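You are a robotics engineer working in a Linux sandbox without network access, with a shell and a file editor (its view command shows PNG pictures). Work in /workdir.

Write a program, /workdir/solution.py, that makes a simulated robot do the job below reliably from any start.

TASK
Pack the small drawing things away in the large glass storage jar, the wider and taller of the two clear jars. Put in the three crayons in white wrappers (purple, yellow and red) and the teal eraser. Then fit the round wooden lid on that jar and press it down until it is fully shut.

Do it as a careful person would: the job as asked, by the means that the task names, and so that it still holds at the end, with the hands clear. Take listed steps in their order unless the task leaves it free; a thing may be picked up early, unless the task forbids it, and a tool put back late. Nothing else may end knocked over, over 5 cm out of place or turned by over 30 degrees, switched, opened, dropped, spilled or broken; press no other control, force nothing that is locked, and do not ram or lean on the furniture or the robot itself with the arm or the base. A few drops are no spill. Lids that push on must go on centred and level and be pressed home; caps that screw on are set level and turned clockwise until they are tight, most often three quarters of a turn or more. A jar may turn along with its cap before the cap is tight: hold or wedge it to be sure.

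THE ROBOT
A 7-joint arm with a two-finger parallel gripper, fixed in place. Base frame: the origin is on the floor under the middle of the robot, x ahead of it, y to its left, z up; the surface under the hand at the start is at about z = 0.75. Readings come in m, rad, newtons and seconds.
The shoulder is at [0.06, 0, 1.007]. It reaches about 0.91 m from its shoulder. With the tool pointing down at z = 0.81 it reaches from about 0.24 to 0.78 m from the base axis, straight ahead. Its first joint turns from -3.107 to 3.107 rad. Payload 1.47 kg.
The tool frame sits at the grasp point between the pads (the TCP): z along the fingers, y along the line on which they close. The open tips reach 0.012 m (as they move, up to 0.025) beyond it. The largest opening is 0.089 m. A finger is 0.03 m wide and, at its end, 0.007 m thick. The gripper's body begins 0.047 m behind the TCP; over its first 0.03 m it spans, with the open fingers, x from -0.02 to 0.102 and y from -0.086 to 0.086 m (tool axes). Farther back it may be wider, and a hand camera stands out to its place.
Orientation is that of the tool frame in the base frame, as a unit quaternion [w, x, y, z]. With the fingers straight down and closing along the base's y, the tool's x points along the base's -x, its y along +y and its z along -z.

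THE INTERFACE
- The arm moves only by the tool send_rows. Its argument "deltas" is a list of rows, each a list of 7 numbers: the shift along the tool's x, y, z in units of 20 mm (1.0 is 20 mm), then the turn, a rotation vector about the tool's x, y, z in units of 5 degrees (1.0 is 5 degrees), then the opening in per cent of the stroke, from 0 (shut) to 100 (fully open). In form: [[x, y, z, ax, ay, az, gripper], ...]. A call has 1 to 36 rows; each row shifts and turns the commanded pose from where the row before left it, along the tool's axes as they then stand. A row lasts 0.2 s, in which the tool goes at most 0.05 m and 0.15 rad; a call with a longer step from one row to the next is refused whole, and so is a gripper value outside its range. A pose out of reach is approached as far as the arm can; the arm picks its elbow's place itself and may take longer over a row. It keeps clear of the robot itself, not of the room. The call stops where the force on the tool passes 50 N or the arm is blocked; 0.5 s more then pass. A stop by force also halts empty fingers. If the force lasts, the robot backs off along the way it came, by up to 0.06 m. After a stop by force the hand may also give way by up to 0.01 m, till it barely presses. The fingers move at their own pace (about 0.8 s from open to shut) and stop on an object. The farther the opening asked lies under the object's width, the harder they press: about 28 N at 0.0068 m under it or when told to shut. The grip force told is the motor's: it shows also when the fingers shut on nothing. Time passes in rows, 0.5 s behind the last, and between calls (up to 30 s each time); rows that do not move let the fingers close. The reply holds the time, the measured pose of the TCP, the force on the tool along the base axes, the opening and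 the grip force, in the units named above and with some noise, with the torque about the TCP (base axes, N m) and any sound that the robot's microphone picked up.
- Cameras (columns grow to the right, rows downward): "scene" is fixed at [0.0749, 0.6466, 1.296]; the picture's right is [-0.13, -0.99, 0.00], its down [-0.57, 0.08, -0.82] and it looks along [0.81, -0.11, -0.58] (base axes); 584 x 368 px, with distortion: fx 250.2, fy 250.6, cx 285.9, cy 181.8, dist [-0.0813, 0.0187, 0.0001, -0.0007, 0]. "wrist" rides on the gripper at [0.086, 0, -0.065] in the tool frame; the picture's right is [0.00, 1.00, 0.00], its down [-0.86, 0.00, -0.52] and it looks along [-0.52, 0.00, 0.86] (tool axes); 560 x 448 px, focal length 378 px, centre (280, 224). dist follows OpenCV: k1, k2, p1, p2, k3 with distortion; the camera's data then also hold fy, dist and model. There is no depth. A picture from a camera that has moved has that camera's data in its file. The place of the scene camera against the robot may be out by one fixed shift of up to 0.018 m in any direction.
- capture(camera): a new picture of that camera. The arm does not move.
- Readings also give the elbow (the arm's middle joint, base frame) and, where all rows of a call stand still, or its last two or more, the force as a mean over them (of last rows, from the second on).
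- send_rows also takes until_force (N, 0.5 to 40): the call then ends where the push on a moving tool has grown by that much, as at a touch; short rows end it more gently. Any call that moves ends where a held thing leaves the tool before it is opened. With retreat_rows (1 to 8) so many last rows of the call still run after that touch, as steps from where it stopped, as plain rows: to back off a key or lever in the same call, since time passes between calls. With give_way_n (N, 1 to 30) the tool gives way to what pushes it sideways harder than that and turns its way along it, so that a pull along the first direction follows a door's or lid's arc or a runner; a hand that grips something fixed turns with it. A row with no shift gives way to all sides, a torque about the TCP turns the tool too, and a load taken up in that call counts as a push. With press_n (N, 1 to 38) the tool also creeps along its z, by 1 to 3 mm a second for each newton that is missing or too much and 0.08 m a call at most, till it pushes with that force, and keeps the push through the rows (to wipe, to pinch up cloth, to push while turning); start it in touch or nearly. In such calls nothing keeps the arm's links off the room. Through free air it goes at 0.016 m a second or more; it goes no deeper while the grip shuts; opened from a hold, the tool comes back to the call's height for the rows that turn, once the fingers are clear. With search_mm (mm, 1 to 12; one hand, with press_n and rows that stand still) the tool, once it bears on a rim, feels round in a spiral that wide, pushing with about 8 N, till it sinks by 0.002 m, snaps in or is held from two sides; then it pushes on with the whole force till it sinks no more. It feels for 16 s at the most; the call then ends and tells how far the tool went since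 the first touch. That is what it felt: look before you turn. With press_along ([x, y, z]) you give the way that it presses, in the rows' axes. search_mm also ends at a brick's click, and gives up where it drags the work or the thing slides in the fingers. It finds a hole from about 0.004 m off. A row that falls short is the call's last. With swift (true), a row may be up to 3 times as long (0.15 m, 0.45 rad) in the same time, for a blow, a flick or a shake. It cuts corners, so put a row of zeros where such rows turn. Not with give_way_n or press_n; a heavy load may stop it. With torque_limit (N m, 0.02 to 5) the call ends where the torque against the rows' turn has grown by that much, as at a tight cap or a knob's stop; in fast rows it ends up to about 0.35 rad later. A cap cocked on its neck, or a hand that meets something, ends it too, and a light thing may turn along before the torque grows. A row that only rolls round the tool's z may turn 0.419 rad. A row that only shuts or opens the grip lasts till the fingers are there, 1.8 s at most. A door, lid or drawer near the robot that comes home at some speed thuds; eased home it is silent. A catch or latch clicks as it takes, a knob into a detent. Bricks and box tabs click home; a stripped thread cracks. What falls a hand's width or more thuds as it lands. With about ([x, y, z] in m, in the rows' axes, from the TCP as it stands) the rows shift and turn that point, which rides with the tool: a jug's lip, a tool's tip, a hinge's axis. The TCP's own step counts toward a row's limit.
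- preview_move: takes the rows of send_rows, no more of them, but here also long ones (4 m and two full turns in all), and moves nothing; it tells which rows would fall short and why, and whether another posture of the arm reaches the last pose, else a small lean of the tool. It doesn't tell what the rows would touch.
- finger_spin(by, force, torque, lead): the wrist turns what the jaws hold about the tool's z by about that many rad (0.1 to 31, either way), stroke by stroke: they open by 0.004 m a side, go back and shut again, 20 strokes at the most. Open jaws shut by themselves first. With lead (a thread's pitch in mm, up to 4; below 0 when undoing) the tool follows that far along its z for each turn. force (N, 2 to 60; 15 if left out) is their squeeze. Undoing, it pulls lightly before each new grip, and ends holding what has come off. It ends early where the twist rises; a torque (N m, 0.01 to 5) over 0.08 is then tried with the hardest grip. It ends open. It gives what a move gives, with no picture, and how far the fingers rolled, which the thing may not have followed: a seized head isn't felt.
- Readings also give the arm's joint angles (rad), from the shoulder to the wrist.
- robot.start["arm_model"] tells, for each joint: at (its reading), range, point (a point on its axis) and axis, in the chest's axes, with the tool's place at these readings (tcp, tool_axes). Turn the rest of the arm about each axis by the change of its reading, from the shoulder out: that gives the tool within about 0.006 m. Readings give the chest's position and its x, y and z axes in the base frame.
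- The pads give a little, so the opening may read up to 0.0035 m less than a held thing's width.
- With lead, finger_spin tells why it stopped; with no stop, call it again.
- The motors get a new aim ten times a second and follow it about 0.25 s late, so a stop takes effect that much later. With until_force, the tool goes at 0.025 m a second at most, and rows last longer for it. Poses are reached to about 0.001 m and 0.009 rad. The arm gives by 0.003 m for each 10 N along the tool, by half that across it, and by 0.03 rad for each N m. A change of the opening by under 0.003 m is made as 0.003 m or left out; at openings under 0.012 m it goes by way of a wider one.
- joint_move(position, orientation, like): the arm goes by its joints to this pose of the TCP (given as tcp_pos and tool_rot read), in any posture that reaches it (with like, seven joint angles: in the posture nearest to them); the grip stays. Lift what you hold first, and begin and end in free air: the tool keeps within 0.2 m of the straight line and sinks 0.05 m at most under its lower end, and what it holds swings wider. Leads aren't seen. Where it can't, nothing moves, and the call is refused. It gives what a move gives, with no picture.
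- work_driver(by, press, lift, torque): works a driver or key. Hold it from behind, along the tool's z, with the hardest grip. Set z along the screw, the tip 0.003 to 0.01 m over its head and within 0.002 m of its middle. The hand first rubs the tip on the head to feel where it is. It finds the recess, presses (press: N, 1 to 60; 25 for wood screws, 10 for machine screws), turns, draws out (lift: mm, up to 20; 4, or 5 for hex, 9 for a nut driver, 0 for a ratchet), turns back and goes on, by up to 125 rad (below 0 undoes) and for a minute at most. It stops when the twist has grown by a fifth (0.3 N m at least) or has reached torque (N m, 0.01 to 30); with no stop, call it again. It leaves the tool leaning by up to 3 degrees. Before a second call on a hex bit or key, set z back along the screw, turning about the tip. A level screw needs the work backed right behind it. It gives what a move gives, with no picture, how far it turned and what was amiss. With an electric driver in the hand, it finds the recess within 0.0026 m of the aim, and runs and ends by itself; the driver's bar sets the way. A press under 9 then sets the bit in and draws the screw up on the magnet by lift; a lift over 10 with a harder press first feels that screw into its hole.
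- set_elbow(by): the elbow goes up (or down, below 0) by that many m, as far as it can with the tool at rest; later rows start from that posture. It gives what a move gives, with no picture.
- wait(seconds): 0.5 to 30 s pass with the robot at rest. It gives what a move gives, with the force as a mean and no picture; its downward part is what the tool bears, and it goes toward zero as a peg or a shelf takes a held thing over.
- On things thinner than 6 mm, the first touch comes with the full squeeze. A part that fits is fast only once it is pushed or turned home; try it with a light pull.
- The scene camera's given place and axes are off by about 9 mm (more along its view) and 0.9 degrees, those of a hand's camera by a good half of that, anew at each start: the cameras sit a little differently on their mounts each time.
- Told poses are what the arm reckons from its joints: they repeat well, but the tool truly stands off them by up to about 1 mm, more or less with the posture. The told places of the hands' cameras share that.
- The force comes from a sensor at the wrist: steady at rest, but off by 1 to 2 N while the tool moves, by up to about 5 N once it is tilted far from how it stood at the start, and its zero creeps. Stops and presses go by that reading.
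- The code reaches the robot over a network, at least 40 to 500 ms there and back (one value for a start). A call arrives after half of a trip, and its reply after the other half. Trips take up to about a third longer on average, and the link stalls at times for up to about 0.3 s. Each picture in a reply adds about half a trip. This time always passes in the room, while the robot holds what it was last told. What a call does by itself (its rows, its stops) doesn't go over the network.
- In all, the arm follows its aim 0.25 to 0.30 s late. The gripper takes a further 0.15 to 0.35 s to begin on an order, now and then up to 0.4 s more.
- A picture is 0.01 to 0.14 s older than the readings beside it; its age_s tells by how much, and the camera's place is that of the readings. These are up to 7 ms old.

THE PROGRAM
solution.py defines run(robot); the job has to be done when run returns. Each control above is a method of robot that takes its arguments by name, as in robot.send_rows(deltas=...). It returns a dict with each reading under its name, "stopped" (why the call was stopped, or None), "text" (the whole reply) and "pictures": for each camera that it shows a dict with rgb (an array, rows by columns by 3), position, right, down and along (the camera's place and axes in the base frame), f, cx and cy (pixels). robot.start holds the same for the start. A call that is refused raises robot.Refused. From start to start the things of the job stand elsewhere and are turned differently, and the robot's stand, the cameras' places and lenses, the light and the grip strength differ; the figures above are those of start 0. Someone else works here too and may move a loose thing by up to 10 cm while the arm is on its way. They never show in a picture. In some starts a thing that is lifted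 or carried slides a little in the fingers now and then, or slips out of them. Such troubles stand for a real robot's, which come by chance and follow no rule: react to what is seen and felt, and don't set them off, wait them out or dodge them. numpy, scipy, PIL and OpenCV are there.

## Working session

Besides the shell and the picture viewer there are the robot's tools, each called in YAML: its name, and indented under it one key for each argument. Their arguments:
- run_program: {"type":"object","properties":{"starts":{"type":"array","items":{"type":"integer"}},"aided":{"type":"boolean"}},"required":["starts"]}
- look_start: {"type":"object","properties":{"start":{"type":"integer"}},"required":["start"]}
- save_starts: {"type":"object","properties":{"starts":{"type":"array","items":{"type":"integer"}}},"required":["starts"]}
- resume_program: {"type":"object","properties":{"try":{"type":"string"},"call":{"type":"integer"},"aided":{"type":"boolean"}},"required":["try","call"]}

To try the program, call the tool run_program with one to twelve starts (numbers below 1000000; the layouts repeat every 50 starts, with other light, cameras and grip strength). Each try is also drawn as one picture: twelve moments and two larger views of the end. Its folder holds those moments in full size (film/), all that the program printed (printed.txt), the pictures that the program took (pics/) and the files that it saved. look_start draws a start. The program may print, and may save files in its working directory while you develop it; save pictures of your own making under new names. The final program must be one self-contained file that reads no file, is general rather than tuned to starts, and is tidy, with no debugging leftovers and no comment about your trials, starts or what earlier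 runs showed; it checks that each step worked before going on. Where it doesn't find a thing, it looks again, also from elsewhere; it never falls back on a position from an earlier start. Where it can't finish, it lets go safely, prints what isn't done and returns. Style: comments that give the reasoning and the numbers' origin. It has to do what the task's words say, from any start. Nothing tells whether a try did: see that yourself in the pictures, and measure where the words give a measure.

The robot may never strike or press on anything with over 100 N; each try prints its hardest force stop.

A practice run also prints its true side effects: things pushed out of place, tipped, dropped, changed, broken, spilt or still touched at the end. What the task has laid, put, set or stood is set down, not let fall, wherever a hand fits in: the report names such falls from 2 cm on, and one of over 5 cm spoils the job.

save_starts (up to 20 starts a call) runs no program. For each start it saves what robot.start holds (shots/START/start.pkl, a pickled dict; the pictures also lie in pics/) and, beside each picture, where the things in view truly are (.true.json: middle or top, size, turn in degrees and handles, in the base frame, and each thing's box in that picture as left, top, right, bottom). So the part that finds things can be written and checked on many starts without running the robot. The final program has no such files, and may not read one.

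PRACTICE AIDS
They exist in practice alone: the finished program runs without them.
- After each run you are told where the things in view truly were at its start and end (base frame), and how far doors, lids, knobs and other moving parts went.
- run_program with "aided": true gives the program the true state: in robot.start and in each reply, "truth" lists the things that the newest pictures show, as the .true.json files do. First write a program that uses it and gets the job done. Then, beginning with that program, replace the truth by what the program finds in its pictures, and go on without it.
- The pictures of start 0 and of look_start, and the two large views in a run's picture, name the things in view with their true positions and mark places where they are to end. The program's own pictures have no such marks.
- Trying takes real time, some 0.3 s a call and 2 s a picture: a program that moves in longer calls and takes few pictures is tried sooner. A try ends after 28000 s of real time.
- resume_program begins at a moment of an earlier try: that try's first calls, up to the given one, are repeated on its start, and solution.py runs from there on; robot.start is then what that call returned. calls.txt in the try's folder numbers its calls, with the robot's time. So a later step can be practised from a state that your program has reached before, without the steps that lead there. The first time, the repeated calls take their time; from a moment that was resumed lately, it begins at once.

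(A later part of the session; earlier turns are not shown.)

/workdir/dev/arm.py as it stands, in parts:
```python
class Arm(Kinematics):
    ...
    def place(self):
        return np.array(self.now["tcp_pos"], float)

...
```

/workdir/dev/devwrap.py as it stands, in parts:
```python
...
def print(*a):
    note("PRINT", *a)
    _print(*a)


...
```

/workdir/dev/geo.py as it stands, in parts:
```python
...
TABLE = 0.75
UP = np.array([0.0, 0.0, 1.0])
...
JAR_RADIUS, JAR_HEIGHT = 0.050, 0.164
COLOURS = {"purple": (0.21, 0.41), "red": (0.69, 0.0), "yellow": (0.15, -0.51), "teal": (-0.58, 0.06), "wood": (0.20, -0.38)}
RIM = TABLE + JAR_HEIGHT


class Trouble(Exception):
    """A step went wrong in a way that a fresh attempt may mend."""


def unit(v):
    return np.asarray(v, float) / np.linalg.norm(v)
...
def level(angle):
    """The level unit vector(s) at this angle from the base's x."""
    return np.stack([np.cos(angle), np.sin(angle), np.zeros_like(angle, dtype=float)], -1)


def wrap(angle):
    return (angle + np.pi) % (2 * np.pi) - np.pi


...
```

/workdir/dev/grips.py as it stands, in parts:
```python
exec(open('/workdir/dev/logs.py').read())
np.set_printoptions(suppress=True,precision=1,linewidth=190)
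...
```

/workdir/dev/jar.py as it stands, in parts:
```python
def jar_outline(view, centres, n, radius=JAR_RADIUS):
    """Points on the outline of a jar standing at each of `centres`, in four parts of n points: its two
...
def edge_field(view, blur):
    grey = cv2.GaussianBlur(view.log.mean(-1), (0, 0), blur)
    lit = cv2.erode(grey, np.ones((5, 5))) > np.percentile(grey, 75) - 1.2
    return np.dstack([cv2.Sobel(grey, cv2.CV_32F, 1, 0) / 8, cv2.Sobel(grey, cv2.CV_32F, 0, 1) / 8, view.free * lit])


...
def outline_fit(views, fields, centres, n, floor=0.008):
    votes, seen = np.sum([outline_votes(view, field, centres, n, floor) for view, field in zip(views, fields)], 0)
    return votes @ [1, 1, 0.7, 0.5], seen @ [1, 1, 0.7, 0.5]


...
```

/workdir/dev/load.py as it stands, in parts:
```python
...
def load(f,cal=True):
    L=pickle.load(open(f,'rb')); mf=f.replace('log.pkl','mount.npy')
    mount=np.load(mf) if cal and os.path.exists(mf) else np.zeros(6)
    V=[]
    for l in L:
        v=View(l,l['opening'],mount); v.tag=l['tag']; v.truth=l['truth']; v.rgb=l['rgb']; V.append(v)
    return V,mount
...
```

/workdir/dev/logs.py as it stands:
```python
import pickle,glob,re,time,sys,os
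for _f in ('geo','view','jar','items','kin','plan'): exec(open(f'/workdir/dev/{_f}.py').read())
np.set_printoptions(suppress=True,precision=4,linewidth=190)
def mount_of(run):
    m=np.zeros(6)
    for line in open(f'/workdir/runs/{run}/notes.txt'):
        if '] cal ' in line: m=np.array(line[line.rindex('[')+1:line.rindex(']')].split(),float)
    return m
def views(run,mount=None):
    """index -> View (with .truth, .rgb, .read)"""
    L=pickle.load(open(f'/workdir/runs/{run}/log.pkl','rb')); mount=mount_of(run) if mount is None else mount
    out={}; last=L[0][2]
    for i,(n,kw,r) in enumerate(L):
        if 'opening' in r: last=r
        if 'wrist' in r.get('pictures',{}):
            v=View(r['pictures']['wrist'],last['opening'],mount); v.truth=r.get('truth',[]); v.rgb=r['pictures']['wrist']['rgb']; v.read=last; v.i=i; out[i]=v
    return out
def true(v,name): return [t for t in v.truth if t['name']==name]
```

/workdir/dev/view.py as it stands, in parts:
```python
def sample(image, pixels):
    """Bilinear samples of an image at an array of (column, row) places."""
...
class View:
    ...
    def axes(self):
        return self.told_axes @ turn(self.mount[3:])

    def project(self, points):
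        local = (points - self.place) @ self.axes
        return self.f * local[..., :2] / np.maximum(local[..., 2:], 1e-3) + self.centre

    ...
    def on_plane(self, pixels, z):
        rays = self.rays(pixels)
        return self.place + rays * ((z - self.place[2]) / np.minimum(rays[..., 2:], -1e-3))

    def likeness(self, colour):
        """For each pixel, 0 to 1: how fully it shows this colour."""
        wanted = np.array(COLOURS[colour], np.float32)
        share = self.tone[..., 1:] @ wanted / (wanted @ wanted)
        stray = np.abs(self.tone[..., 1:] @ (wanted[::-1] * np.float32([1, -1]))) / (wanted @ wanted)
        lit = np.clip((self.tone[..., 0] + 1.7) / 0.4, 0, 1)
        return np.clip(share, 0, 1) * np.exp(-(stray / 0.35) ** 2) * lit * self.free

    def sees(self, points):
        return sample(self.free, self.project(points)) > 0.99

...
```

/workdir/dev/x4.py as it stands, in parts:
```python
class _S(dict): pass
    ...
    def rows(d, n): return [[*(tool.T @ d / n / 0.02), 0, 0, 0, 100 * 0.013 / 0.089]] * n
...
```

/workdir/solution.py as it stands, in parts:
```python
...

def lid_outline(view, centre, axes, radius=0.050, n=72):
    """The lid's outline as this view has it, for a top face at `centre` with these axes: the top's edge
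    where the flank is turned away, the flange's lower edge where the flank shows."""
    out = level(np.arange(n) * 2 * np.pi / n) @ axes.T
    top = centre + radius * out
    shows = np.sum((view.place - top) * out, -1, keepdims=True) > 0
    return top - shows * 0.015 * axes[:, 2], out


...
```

View /workdir/v/a.png

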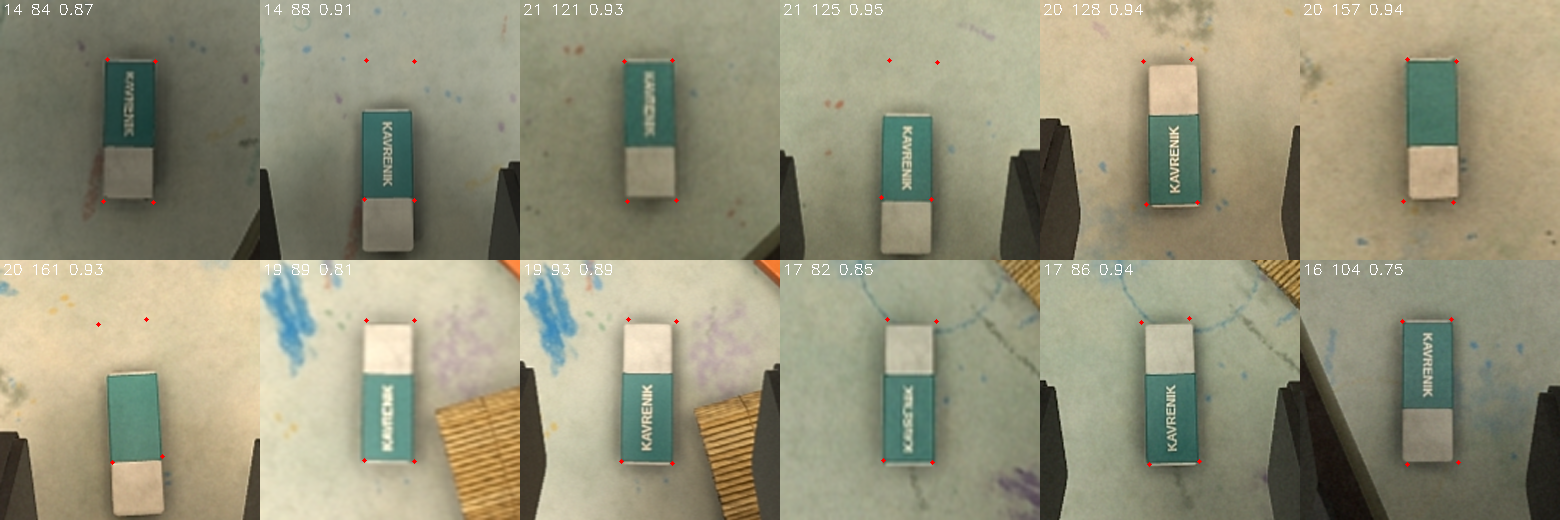

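```bash
cd /workdir; cat > /tmp/s.py <<'E'
exec(open('/workdir/dev/logs.py').read())
ims=[]
for run in ('016_start15','016_start17','016_start20','016_start21','016_start14','016_start18'):
  Vs=views(run); notes=open(f'/workdir/runs/{run}/notes.txt').read()
  jar=np.array(re.findall(r'jar close \[(.*?)\]',notes)[0].split(),float)
  low=[(int(m[1])+1,m[2]) for m in re.finditer(r'\[(\d+)\] lower.*\n\[\d+\] jar check (.*)',notes)]
  low.sort(key=lambda a:float(a[1].split()[-2]))
  for i,txt in (low[0],low[-1]):
    v=Vs[i]; im=v.rgb[...,::-1].copy()
    px,_=jar_outline(v,jar[None],30)
    for p in px[0]: cv2.circle(im,tuple(int(x) for x in p),1,(0,0,255),-1)
    cv2.putText(im,f'{run[9:]} {i} {txt[-12:]}',(2,20),0,0.7,(0,255,255),2); ims.append(cv2.resize(im,None,fx=.7,fy=.7,interpolation=cv2.INTER_AREA))
cv2.imwrite('/workdir/v/a.png',np.vstack([np.hstack(ims[k:k+4]) for k in (0,4,8)]))
E
python3 /tmp/s.py
```

```text
(no output)
```

View /workdir/v/a.png

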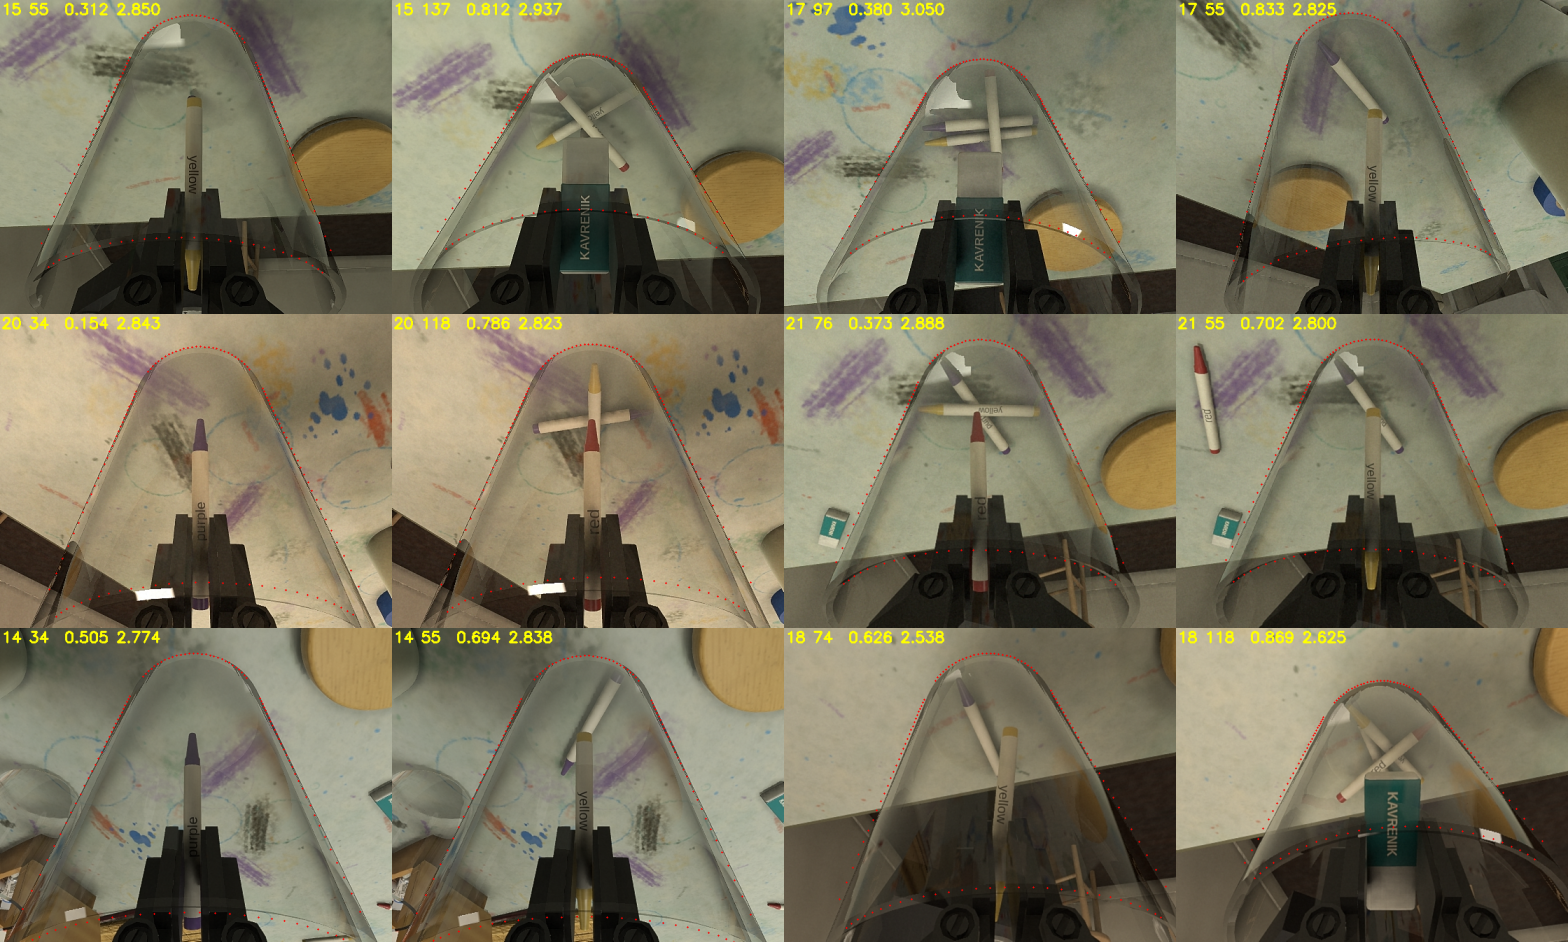

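```bash
cd /workdir; cat > dev/slides.py <<'E'
exec(open('/workdir/dev/logs.py').read())
np.set_printoptions(suppress=True,precision=0,linewidth=190)
for run in sys.argv[1:]:
    L=pickle.load(open(f'runs/{run}/log.pkl','rb')); seq=[]
    for i,(n,kw,r) in enumerate(L):
        if 'opening' not in r: continue
        held=r['grasp_force']>8 and 0.004<r['opening']
        if held:
            R=Rotation.from_quat(np.roll(r['tool_rot'],-1)).as_matrix(); p=np.array(r['tcp_pos'])
            T=[t for t in r.get('truth',[]) if t['name'] in('crayon','eraser','lid') and np.linalg.norm(t['centre']-p)<0.08]
            if T:
                t=min(T,key=lambda t:np.linalg.norm(t['centre']-p)); seq.append((i,t['name'],(t['centre']-p)@R*1000))
        elif seq:
            D=np.array([s[2] for s in seq]); d=np.linalg.norm(D-D[0],axis=1)
            if d.max()>2.2: print(run,seq[0][0],seq[0][1],*[f'{s[0]}:{s[2]}' for k,s in enumerate(seq) if k==0 or np.linalg.norm(D[k]-D[k-1])>1.8])
            seq=[]
E
python3 dev/slides.py 015_start0 016_start{14,15,16,17,18,19,20,21}
cat > /tmp/s.py <<'E'
exec(open('/workdir/dev/logs.py').read())
np.set_printoptions(suppress=True,precision=2,linewidth=190)
def check(v,c,step=0.001,within=0.005):
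    t=np.arange(-within,within+1e-6,step); C=c+np.stack([*np.meshgrid(t,t),np.zeros((len(t),)*2)],-1).reshape(-1,3)
    f=[edge_field(v,1.8)]
    votes,seen=outline_fit([v],f,C,24); k=np.argmax(votes/np.sqrt(seen+2))
    return votes[k]/max(seen[k],1e-6),seen[k],np.linalg.norm(C[k]-c)*1000
rng=np.random.default_rng(0)
for run in ['015_start0']+['016_start%d'%s for s in range(14,22)]:
  Vs=views(run); notes=open(f'/workdir/runs/{run}/notes.txt').read()
  jar=np.array(re.findall(r'jar close \[(.*?)\]',notes)[0].split(),float)
  low=[int(m[1])+1 for m in re.finditer(r'\[(\d+)\] lower.*\n\[\d+\] jar check (.*)',notes)]
  for name,idx in (('low',low),('hover',[i-3 for i in low])):
    tr=np.array([check(Vs[i],jar) for i in idx])
    fa=np.array([check(Vs[i],jar+rng.uniform(0.012,0.08)*level(rng.uniform(0,6.3))) for i in idx for _ in range(25)])
    print(run,name,'true',tr[:,0],tr[:,2],'false',np.sort(fa[fa[:,1]>1,0])[-4:])
E
python3 /tmp/s.py
```

```text
016_start16 27 crayon 27:[ 6.  2. 36.] 28:[ 5. -0. 37.]
016_start16 86 crayon 86:[ 6. -1. 39.] 88:[ 3.  1. 41.]
016_start17 26 crayon 26:[ 4.  0. 38.] 28:[ 2.  0. 37.]
016_start17 47 crayon 47:[ 4.  3. 38.] 49:[ 3.  1. 39.]
015_start0 low true [0.79 0.78 0.69 0.91] [1. 1. 1. 0.] false [0.39 0.41 0.42 0.42]
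015_start0 hover true [0.92 0.92 0.9  0.94] [0. 0. 0. 0.] false [0.38 0.4  0.5  0.52]
016_start14 low true [0.63 0.62 0.63] [1. 1. 1.] false [0.47 0.48 0.54 0.54]
016_start14 hover true [0.97 0.94 0.93] [0. 0. 0.] false [0.37 0.38 0.41 0.62]
016_start15 low true [0.66 0.63 0.62 0.67] [1. 1. 1. 1.] false [0.47 0.49 0.5  0.55]
016_start15 hover true [0.88 0.86 0.82 0.83] [0. 0. 0. 1.] false [0.38 0.43 0.47 0.51]
016_start16 low true [0.79 0.8  0.72 0.89] [1. 0. 0. 0.] false [0.47 0.48 0.52 0.58]
016_start16 hover true [0.9  0.88 0.83 0.93] [0. 0. 0. 0.] false [0.4  0.43 0.44 0.51]
016_start17 low true [0.79 0.81 0.82 0.7 ] [1. 1. 0. 0.] false [0.39 0.4  0.43 0.45]
016_start17 hover true [0.92 0.91 0.9  0.92] [0. 0. 0. 0.] false [0.4  0.41 0.51 0.56]
016_start18 low true [0.66 0.66 0.64 0.84] [0. 0. 0. 0.] false [0.44 0.48 0.48 0.51]
016_start18 hover true [0.96 0.93 0.93 0.91] [1.41 1.41 1.41 1.41] false [0.42 0.47 0.47 0.71]
016_start19 low true [0.54 0.53 0.54 0.88] [0. 0. 0. 0.] false [0.41 0.41 0.42 0.45]
016_start19 hover true [0.95 0.93 0.93 0.94] [0. 1. 0. 1.] false [0.36 0.49 0.5  0.51]
016_start20 low true [0.75 0.77 0.75] [1.41 1.41 1.41] false [0.44 0.46 0.46 0.5 ]
016_start20 hover true [0.88 0.83 0.86] [0. 0. 0.] false [0.41 0.55 0.6  0.66]
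016_start21 low true [0.69 0.67 0.68] [0. 0. 1.] false [0.37 0.42 0.43 0.44]
016_start21 hover true [0.9  0.88 0.84] [0. 1. 0.] false [0.55 0.55 0.57 0.58]
```

```bash
cd /workdir; python3 dev/lay.py | cut -c1-42 | paste - - - ; cat > /tmp/s.py <<'E'
exec(open('/workdir/dev/logs.py').read())
ims=[]
for run in ('016_start18','016_start15'):
  Vs=views(run)
  u,v=np.meshgrid(np.arange(0.75,-0.75,-0.002),np.arange(1.0,0.25,-0.002))
  P=v[...,None]*level(np.pi/4)+u[...,None]*level(3*np.pi/4)+TABLE*UP
  out=np.zeros(u.shape+(3,),np.uint8); best=np.full(u.shape,9.)
  for w in Vs.values():
    if w.place[2]<1.12 or w.read['grasp_force']>5: continue
    d=np.linalg.norm(P-w.place,axis=-1); ok=w.sees(P)&(d<best)&((P-w.place)@w.axes[:,2]>0)
    out[ok]=sample(w.rgb,w.project(P))[ok]; best[ok]=d[ok]
  out[::50,::3]=255,0,0; out[::3,25::50]=255,0,0
  ims.append(out[...,::-1])
cv2.imwrite('/workdir/v/a.png',np.hstack(ims))
E
python3 /tmp/s.py
```

```text
0 edge 0.436 jar v 0.238 u -0.309 min end/	1 edge 0.486 jar v 0.042 u -0.077 min end/	2 edge 0.440 jar v 0.138 u -0.089 min end/
3 edge 0.386 jar v 0.062 u -0.053 min end/	4 edge 0.440 jar v 0.129 u 0.079 min end/c	5 edge 0.390 jar v 0.058 u -0.177 min end/
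6 edge 0.432 jar v 0.239 u -0.152 min end/	7 edge 0.434 jar v 0.089 u 0.132 min end/c	8 edge 0.442 jar v 0.231 u -0.083 min end/
9 edge 0.390 jar v 0.091 u 0.110 min end/c	10 edge 0.482 jar v 0.248 u -0.007 min end	11 edge 0.436 jar v 0.163 u -0.136 min end
12 edge 0.436 jar v 0.155 u -0.127 min end	13 edge 0.394 jar v 0.251 u -0.083 min end	14 edge 0.440 jar v 0.228 u -0.236 min end
15 edge 0.438 jar v 0.188 u -0.087 min end	16 edge 0.432 jar v 0.216 u -0.154 min end	17 edge 0.444 jar v 0.230 u -0.152 min end
18 edge 0.446 jar v 0.057 u -0.157 min end	19 edge 0.436 jar v 0.048 u -0.087 min end	20 edge 0.444 jar v 0.232 u -0.074 min end
21 edge 0.434 jar v 0.189 u -0.175 min end	22 edge 0.478 jar v 0.247 u -0.165 min end	23 edge 0.492 jar v 0.253 u -0.177 min end
24 edge 0.436 jar v 0.243 u -0.134 min end	25 edge 0.392 jar v 0.237 u -0.237 min end	26 edge 0.440 jar v 0.133 u -0.120 min end
27 edge 0.494 jar v 0.209 u -0.018 min end	28 edge 0.438 jar v 0.105 u -0.156 min end	29 edge 0.390 jar v 0.159 u -0.063 min end
30 edge 0.440 jar v 0.189 u -0.064 min end	31 edge 0.380 jar v 0.219 u -0.138 min end	32 edge 0.382 jar v 0.047 u -0.159 min end
33 edge 0.436 jar v 0.249 u -0.087 min end	34 edge 0.384 jar v 0.162 u -0.151 min end	35 edge 0.494 jar v 0.238 u -0.202 min end
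36 edge 0.440 jar v 0.214 u -0.050 min end	37 edge 0.444 jar v 0.211 u -0.118 min end	38 edge 0.440 jar v 0.184 u -0.077 min end
39 edge 0.386 jar v 0.233 u -0.220 min end		
```

View /workdir/v/a.png

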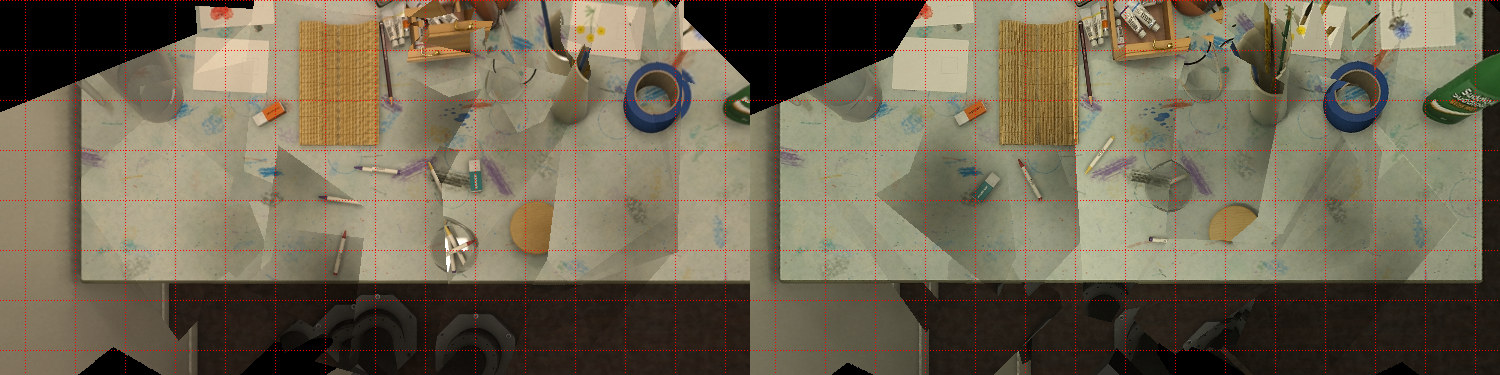

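```bash
cd /workdir; cp -r dev dev_old_016; cat > dev/items.py <<'E'
# ---------------------------------------------------------------- finding the crayons and the eraser

def probe(view, image, poses, z, xs, ys):
    """Samples of an image on a grid (xs along, ys across, in mm) laid at each (x, y, yaw) of poses."""
    along = level(poses[:, 2])[:, None, None]
    points = (np.c_[poses[:, :2], np.full(len(poses), z)][:, None, None]
              + along * np.array(xs)[:, None] / 1000 + np.cross(UP, along) * np.array(ys)[:, None, None] / 1000)
    return sample(image, view.project(points))


def crayon_cues(view, paint, poses, item):
    """A crayon runs from -46 to 46 mm: coloured butt to -41, white wrapper to 28 (printed in the
    middle), coloured point. Each cue is about 1 where a crayon lies so, and about 0 where none does."""
    z = TABLE + 0.6 * item.height
    tone = probe(view, view.tone, poses, z, (-37, -31, -25, 10, 17, 24), (-2, 0, 2, -6.5, 6.5))
    wrapper = tone[:, :3].mean(1)
    ridge = np.clip((wrapper[:, None, :, 0] - tone[:, 3:, :, 0]) / 0.25, -1, 1.3).reshape(-1, 4, 3).mean(2)
    white = np.exp(-(np.linalg.norm(wrapper[..., 1:] - WHITE, axis=-1) / 0.12) ** 2).mean(1)
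    point = probe(view, paint, poses, z, (30.5, 33, 36, 39), (-1, 1)).mean((1, 2))
    butt = probe(view, paint, poses, z, (-44.5, -43), (-1.5, 1.5)).mean((1, 2))
    beside = probe(view, paint, poses, z, (33, 38, 43), (-6.5, 6.5)).mean((1, 2))
    bright = np.minimum(1, 1.3 + np.median(wrapper[..., 0], axis=1))
    return np.c_[ridge, white, point / 0.8, 0.35 + butt, 1.2 - beside, bright]


def eraser_cues(view, paint, poses, item):
    """The eraser runs from -31 to 31 mm: teal sleeve to 7 (printed along the middle), then bare white
    rubber, which differs from the table mainly by the shadow round it."""
    top, half = TABLE + item.height, 500 * item.width

    def outside(image, xs, ys):
        # The outline is the top's edge on the far side and the foot's on the near side.
        return np.minimum(probe(view, image, poses, top, xs, ys), probe(view, image, poses, TABLE, xs, ys))

    sleeve, rubber, inner, outer = (-27, -20, -12, -4, 4), (12, 20, 27), (2 - half, half - 2), (-2 - half, half + 2)
    teal = probe(view, paint, poses, top, sleeve, inner).mean(2) / 0.8
    beside = outside(paint, sleeve, outer).mean((1, 2))
    ends = np.maximum(outside(paint, (-33,), inner), probe(view, paint, poses, top, (10,), inner)).mean((1, 2))
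    tone = probe(view, view.tone, poses, top, rubber, (3 - half, half - 3))
    white = np.exp(-(np.linalg.norm(tone[..., 1:] - WHITE, axis=-1) / 0.15) ** 2).mean((1, 2))
    shadow = outside(view.tone, rubber, outer)[..., 0]
    ridge = np.clip((tone[..., 0] - shadow) / 0.2, -1, 1).mean((1, 2))
    return np.c_[teal, 1 - beside, 1 - ends, white, 0.3 + 0.7 * ridge]


def fit_item(view, item):
    """The likeliest place of an item on the table, as a Sighting that is as sure as its weakest cue."""
    # The search starts from spots of the item's colour, which lie `lever` ahead of its middle.
    cues, lever, spot = (eraser_cues, -0.012, 0.005) if item.colour == "teal" else (crayon_cues, 0.034, 0.0015)
    paint = view.likeness(item.colour)

    def merit(poses):
        values = cues(view, paint, poses, item)
        return values.mean(1) + 0.5 * values.min(1)

    width = spot * view.f / (view.place[2] - TABLE)
    spots = cv2.GaussianBlur(paint, (0, 0), width) - cv2.GaussianBlur(paint, (0, 0), 3 * width)
    pixels = np.argwhere(spots > 0.12)[np.argsort(-spots[spots > 0.12]), ::-1]
    seeds = view.on_plane(pixels.astype(float), TABLE + item.height)
    seeds = seeds[np.sort(np.unique(np.round(seeds[:, :2] / 0.0025), axis=0, return_index=True)[1])]
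    seeds = seeds[np.linalg.norm(seeds[:, :2], axis=1) < REACH][:500]
    if not len(seeds):
        return Sighting(0.0, item, None, view)
    yaws = np.tile(np.radians(np.arange(0, 360, 4.0)), len(seeds))
    poses = np.c_[(np.repeat(seeds, 90, 0) - lever * level(yaws))[:, :2], yaws]
    rough = merit(poses).reshape(-1, 90)
    steps = np.array(list(itertools.product((0, -1, 1), repeat=3))) * [0.001, 0.001, 0.03]
    found = []
    for seed in np.argsort(-rough.max(1))[:12]:
        pose = poses[seed * 90 + rough[seed].argmax()]
        for size in (2, 2, 1, 1, 1, 0.5, 0.5, 0.25, 0.25):
            pose = pose + size * steps[merit(pose + size * steps).argmax()]
        found.append(pose)
    best = found[merit(np.array(found)).argmax()]
    return Sighting(float(cues(view, paint, best[None], item).min()), item, best, view)


def find_item(views, item):
    """The surest sighting of an item in these views. An eraser that fell may lie on its narrow side."""
    stances = {item, item._replace(width=item.height, height=item.width)}
    return max((fit_item(view, stance) for view in views for stance in stances), key=lambda seen: seen.sure)
E
python3 - <<'E'
import re
s=open('/workdir/dev_old_016/items.py').read()
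open('/workdir/dev/lid.py','w').write(s[s.index('def lid_outline'):])
g=open('/workdir/dev/geo.py').read()
g=g.replace('RIM = TABLE + JAR_HEIGHT\n','''RIM = TABLE + JAR_HEIGHT
WHITE = np.array([0.04, 0.0])
REACH = 0.92
Item = collections.namedtuple("Item", "colour name length width height")
ITEMS = [Item("purple", "purple crayon", 0.092, 0.008, 0.008), Item("yellow", "yellow crayon", 0.092, 0.008, 0.008),
         Item("red", "red crayon", 0.092, 0.008, 0.008), Item("teal", "teal eraser", 0.062, 0.022, 0.012)]
Sighting = collections.namedtuple("Sighting", "sure item pose view")
''')
open('/workdir/dev/geo.py','w').write(g)
E
sed -i "s/('geo','view','jar','items','kin','plan')/('geo','view','jar','items','lid','kin')/" dev/logs.py
cat > dev/t_scores.py <<'E'
exec(open('/workdir/dev/logs.py').read())
which=sys.argv[1].split(','); rows=[]
for run in sys.argv[2:]:
    Vs=views(run)
    for v in Vs.values():
        if v.read['grasp_force']>5 or v.axes[2,2]>-0.5 or v.place[2]<0.9: continue
        if v.i>140 and v.i%3: continue
        for item in ITEMS:
            if item.colour not in which: continue
            T=[t for t in v.truth if t['name']==item.name.split()[1] and not (t['name']=='eraser' and abs(t['yaw']-165)<.5 and t['centre'][1]>0.65) and t['centre'][2]<0.7575]
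            s=find_item([v],item)
            if s.pose is None: continue
            t=min(T,key=lambda t:np.linalg.norm(t['centre'][:2]-s.pose[:2]),default=None)
            d=np.linalg.norm(t['centre'][:2]-s.pose[:2]) if t else 9
            a=np.degrees(wrap(s.pose[2]-np.radians(t['yaw']))) if t else 0
            rows.append((run,v.i,item.colour,s.sure,d,a,v.place[2],s.item.width,*s.pose))
pickle.dump(rows,open('/tmp/scores_%s.pkl'%which[0],'wb'))
for col in which:
  for name,lo,hi in (('overview',1.2,2),('hover',1.1,1.2),('close',0,1.1)):
    R=[r for r in rows if r[2]==col and lo<r[6]<=hi]
    ok=[r for r in R if r[4]<0.006]; bad=sorted([r for r in R if r[4]>=0.006],key=lambda r:-r[3])
    if ok: print(col,name,'true n',len(ok),'sure pct',np.percentile([r[3] for r in ok],[0,10,50]).round(2),'err',np.percentile([r[4]*1000 for r in ok],[50,95]).round(1),'yaw',np.percentile([abs((r[5]+90)%180-90) for r in ok],[50,95]).round(1),'widths',set(r[7] for r in ok))
    print('    false',[(r[0][4:],r[1],round(r[3],2),round(r[4],3)) for r in bad[:5]])
E
time python3 dev/t_scores.py teal 015_start0 016_start{14,15,16,17,18,19,20,21}
```

```text
teal overview true n 53 sure pct [0.46 0.76 0.92] err [1.4 2.8] yaw [ 0.4 62.6] widths {0.022, 0.012}
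    false [('start0', 3, 0.93, np.float64(0.013)), ('start17', 258, 0.93, 9), ('start20', 189, 0.92, 9), ('start20', 136, 0.92, 9), ('start17', 135, 0.91, 9)]
teal hover true n 58 sure pct [0.63 0.82 0.94] err [1.3 2.4] yaw [0.6 2.5] widths {0.022, 0.012}
    false [('start20', 195, 0.96, 9), ('start15', 12, 0.96, np.float64(0.023)), ('start15', 69, 0.96, np.float64(0.025)), ('start20', 48, 0.95, np.float64(0.023)), ('start20', 12, 0.95, np.float64(0.023))]
teal close true n 31 sure pct [0.74 0.87 0.97] err [1.  3.1] yaw [0.9 2.6] widths {0.022, 0.012}
    false [('start20', 225, 0.98, 9), ('start20', 174, 0.96, 9), ('start15', 255, 0.96, 9), ('start20', 144, 0.96, 9), ('start19', 45, 0.95, np.float64(0.02))]
real	1m23.518s
user	1m20.714s
sys	0m2.294s
```

```bash
cd /workdir; time python3 dev/t_scores.py purple,yellow,red 015_start0 016_start{14,15,16,17,18,19,20,21}
```

```text
purple overview true n 32 sure pct [0.35 0.73 0.92] err [1.4 3.3] yaw [0.1 0.9] widths {0.008}
    false [('start20', 69, 0.73, np.float64(0.234)), ('start21', 111, 0.62, 9), ('start19', 122, 0.55, 9), ('start14', 309, 0.53, 9), ('start19', 103, 0.5, 9)]
purple hover true n 23 sure pct [0.63 0.75 0.97] err [1.6 3.4] yaw [0.3 0.7] widths {0.008}
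    false [('start18', 12, 0.89, np.float64(0.011)), ('start16', 41, 0.72, np.float64(0.208)), ('start20', 183, 0.71, 9), ('start20', 140, 0.7, 9), ('start20', 333, 0.68, 9)]
purple close true n 10 sure pct [0.73 0.8  0.92] err [1.  2.4] yaw [0.3 0.7] widths {0.008}
    false [('start19', 68, 0.8, np.float64(0.193)), ('start0', 126, 0.58, 9), ('start18', 63, 0.56, np.float64(0.141)), ('start21', 65, 0.55, np.float64(0.133)), ('start0', 150, 0.45, 9)]
yellow overview true n 32 sure pct [0.55 0.84 0.95] err [1.6 2.7] yaw [0.3 1. ] widths {0.008}
    false [('start17', 132, 0.99, 9), ('start21', 111, 0.91, 9), ('start17', 126, 0.8, 9), ('start15', 81, 0.79, np.float64(0.281)), ('start17', 108, 0.78, 9)]
yellow hover true n 27 sure pct [0.35 0.59 0.91] err [1.6 2.7] yaw [0.4 2.2] widths {0.008}
    false [('start18', 102, 0.92, 9), ('start17', 267, 0.78, 9), ('start14', 240, 0.78, 9), ('start17', 255, 0.77, 9), ('start14', 110, 0.76, 9)]
yellow close true n 14 sure pct [0.85 0.9  0.92] err [1.5 2.4] yaw [0.6 1. ] widths {0.008}
    false [('start21', 65, 0.9, np.float64(0.138)), ('start14', 243, 0.89, 9), ('start17', 201, 0.4, 9), ('start17', 159, 0.38, 9), ('start19', 150, 0.38, 9)]
red overview true n 39 sure pct [0.   0.62 0.98] err [1.6 2.5] yaw [0.3 0.7] widths {0.008}
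    false [('start17', 132, 0.97, 9), ('start17', 108, 0.6, 9), ('start17', 126, 0.58, 9), ('start17', 264, 0.56, 9), ('start14', 306, 0.53, 9)]
red hover true n 30 sure pct [0.   0.35 0.91] err [1.4 3.4] yaw [0.3 0.7] widths {0.008}
    false [('start19', 147, 0.7, 9), ('start14', 97, 0.69, 9), ('start19', 162, 0.68, 9), ('start14', 201, 0.68, 9), ('start17', 255, 0.68, 9)]
red close true n 14 sure pct [0.   0.1  0.89] err [1.7 5.3] yaw [0.6 6.6] widths {0.008}
    false [('start17', 201, 0.46, 9), ('start14', 243, 0.42, 9), ('start17', 159, 0.4, 9), ('start14', 23, 0.37, np.float64(0.138)), ('start17', 86, 0.36, 9)]
real	1m43.764s
user	1m44.589s
sys	0m1.611s
```

```bash
cd /workdir && ls -la . dev runs | head -120 && cat dev/build.sh && wc -l dev/*.py
```

```text
.:
total 84
drwxr-xr-x  9 agent agent  4096 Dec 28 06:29 .
drwxr-xr-x 22 root  root   4096 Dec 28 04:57 ..
drwxr-xr-x  2 agent agent  4096 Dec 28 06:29 dev
drwxr-xr-x  2 agent agent  4096 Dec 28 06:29 dev_old_016
drwxr-xr-x  2 agent agent  4096 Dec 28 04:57 pics
drwxr-xr-x 37 agent agent  4096 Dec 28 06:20 runs
drwxr-xr-x 42 agent agent  4096 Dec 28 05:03 shots
-rw-r--r--  1 agent agent 48950 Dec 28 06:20 solution.py
drwxr-xr-x  3 agent agent  4096 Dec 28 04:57 start0
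drwxr-xr-x  2 agent agent  4096 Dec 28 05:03 v

dev:
total 212
drwxr-xr-x 2 agent agent  4096 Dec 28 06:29 .
drwxr-xr-x 9 agent agent  4096 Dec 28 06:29 ..
-rw-r--r-- 1 agent agent  3259 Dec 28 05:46 arm.py
-rw-r--r-- 1 agent agent  3944 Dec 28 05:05 base.py
-rwxr-xr-x 1 agent agent   336 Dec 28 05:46 build.sh
-rw-r--r-- 1 agent agent  1263 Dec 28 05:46 devwrap.py
-rw-r--r-- 1 agent agent   726 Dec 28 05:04 e1.py
-rw-r--r-- 1 agent agent  1280 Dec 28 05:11 e2.py
-rw-r--r-- 1 agent agent  2571 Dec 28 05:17 e3.py
-rw-r--r-- 1 agent agent   353 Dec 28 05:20 e4.py
-rw-r--r-- 1 agent agent  1770 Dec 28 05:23 e5.py
-rw-r--r-- 1 agent agent  2326 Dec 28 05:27 e6.py
-rw-r--r-- 1 agent agent  1656 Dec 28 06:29 geo.py
-rw-r--r-- 1 agent agent  1072 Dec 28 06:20 grips.py
-rw-r--r-- 1 agent agent  1056 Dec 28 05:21 gv.py
-rw-r--r-- 1 agent agent  4822 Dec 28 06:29 items.py
-rw-r--r-- 1 agent agent  3713 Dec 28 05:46 jar.py
-rw-r--r-- 1 agent agent 12849 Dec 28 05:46 job.py
-rw-r--r-- 1 agent agent  1040 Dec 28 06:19 jumps.py
-rw-r--r-- 1 agent agent  4032 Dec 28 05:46 kin.py
-rw-r--r-- 1 agent agent  1823 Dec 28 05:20 lay.py
-rw-r--r-- 1 agent agent  1991 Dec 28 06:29 lid.py
-rw-r--r-- 1 agent agent  1003 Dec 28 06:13 lidlog.py
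-rw-r--r-- 1 agent agent   815 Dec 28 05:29 load.py
-rw-r--r-- 1 agent agent   959 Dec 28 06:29 logs.py
-rw-r--r-- 1 agent agent   610 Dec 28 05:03 mont.py
-rw-r--r-- 1 agent agent  9128 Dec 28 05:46 plan.py
-rw-r--r-- 1 agent agent   798 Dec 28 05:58 show.py
-rw-r--r-- 1 agent agent   957 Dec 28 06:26 slides.py
-rw-r--r-- 1 agent agent   516 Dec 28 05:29 t_cal.py
-rw-r--r-- 1 agent agent  1729 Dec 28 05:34 t_col.py
-rw-r--r-- 1 agent agent   843 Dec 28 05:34 t_it.py
-rw-r--r-- 1 agent agent  1725 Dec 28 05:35 t_items.py
-rw-r--r-- 1 agent agent  1084 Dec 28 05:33 t_jar.py
-rw-r--r-- 1 agent agent   616 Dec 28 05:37 t_lid.py
-rw-r--r-- 1 agent agent  1005 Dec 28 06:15 t_pinch.py
-rw-r--r-- 1 agent agent  1526 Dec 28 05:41 t_plan.py
-rw-r--r-- 1 agent agent  1101 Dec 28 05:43 t_plan2.py
-rw-r--r-- 1 agent agent   722 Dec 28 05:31 t_prof.py
-rw-r--r-- 1 agent agent   763 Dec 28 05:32 t_prof2.py
-rw-r--r-- 1 agent agent  1586 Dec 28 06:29 t_scores.py
-rw-r--r-- 1 agent agent  7151 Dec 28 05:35 view.py
-rw-r--r-- 1 agent agent  1239 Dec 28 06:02 x1.py
-rw-r--r-- 1 agent agent  1878 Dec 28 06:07 x2.py
-rw-r--r-- 1 agent agent  3170 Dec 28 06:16 x3.py
-rw-r--r-- 1 agent agent   602 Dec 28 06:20 x4.py

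runs:
total 148
drwxr-xr-x 37 agent agent 4096 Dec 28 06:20 .
drwxr-xr-x  9 agent agent 4096 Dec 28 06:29 ..
drwxr-xr-x  4 agent agent 4096 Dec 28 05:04 003_start6
drwxr-xr-x  4 agent agent 4096 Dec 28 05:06 004_start6
drwxr-xr-x  4 agent agent 4096 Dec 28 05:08 005_start6
drwxr-xr-x  4 agent agent 4096 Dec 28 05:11 006_start6
drwxr-xr-x  4 agent agent 4096 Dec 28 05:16 007_start6
drwxr-xr-x  4 agent agent 4096 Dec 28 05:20 008_start6
drwxr-xr-x  4 agent agent 4096 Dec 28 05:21 009_start6
drwxr-xr-x  4 agent agent 4096 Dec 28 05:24 011_start23
drwxr-xr-x  4 agent agent 4096 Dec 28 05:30 012_start0
drwxr-xr-x  4 agent agent 4096 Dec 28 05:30 013_start1
drwxr-xr-x  4 agent agent 4096 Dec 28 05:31 013_start10
drwxr-xr-x  4 agent agent 4096 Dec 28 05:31 013_start11
drwxr-xr-x  4 agent agent 4096 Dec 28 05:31 013_start12
drwxr-xr-x  4 agent agent 4096 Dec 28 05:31 013_start13
drwxr-xr-x  4 agent agent 4096 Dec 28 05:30 013_start2
drwxr-xr-x  4 agent agent 4096 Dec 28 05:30 013_start3
drwxr-xr-x  4 agent agent 4096 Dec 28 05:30 013_start4
drwxr-xr-x  4 agent agent 4096 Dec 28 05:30 013_start5
drwxr-xr-x  4 agent agent 4096 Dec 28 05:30 013_start7
drwxr-xr-x  4 agent agent 4096 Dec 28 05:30 013_start8
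drwxr-xr-x  4 agent agent 4096 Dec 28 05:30 013_start9
drwxr-xr-x  4 agent agent 4096 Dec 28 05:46 014_start0
drwxr-xr-x  4 agent agent 4096 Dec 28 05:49 015_start0
drwxr-xr-x  4 agent agent 4096 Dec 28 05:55 016_start14
drwxr-xr-x  4 agent agent 4096 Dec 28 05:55 016_start15
drwxr-xr-x  4 agent agent 4096 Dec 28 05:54 016_start16
drwxr-xr-x  4 agent agent 4096 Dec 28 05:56 016_start17
drwxr-xr-x  4 agent agent 4096 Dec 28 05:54 016_start18
drwxr-xr-x  4 agent agent 4096 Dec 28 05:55 016_start19
drwxr-xr-x  4 agent agent 4096 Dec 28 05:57 016_start20
drwxr-xr-x  4 agent agent 4096 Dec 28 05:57 016_start21
drwxr-xr-x  4 agent agent 4096 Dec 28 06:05 017_start6
drwxr-xr-x  4 agent agent 4096 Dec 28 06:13 018_start6
drwxr-xr-x  4 agent agent 4096 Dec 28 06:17 019_start6
drwxr-xr-x  4 agent agent 4096 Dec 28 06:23 020_start20
#!/bin/sh
cd /workdir/dev
python3 - "$@" <<'PY'
import sys
parts=[open(f+'.py').read().strip('\n') for f in ('geo','view','jar','items','kin','plan','arm','job')]
s='\n\n\n'.join(parts)+'\n'
for f in sys.argv[1:]: s+='\n\n'+open(f+'.py').read()
s+=open('devwrap.py').read()
open('../solution.py','w').write(s); compile(s,'s','exec')
PY
   77 dev/arm.py
   81 dev/base.py
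   46 dev/devwrap.py
   20 dev/e1.py
   27 dev/e2.py
   64 dev/e3.py
   11 dev/e4.py
   34 dev/e5.py
   46 dev/e6.py
   48 dev/geo.py
   15 dev/grips.py
   19 dev/gv.py
   81 dev/items.py
   61 dev/jar.py
  299 dev/job.py
   18 dev/jumps.py
   70 dev/kin.py
   31 dev/lay.py
   37 dev/lid.py
   20 dev/lidlog.py
   18 dev/load.py
   18 dev/logs.py
   12 dev/mont.py
  175 dev/plan.py
   10 dev/show.py
   16 dev/slides.py
   10 dev/t_cal.py
   22 dev/t_col.py
   16 dev/t_it.py
   26 dev/t_items.py
   17 dev/t_jar.py
   12 dev/t_lid.py
   24 dev/t_pinch.py
   25 dev/t_plan.py
   16 dev/t_plan2.py
   15 dev/t_prof.py
   15 dev/t_prof2.py
   23 dev/t_scores.py
  134 dev/view.py
   27 dev/x1.py
   40 dev/x2.py
   79 dev/x3.py
   11 dev/x4.py
 1866 total
```

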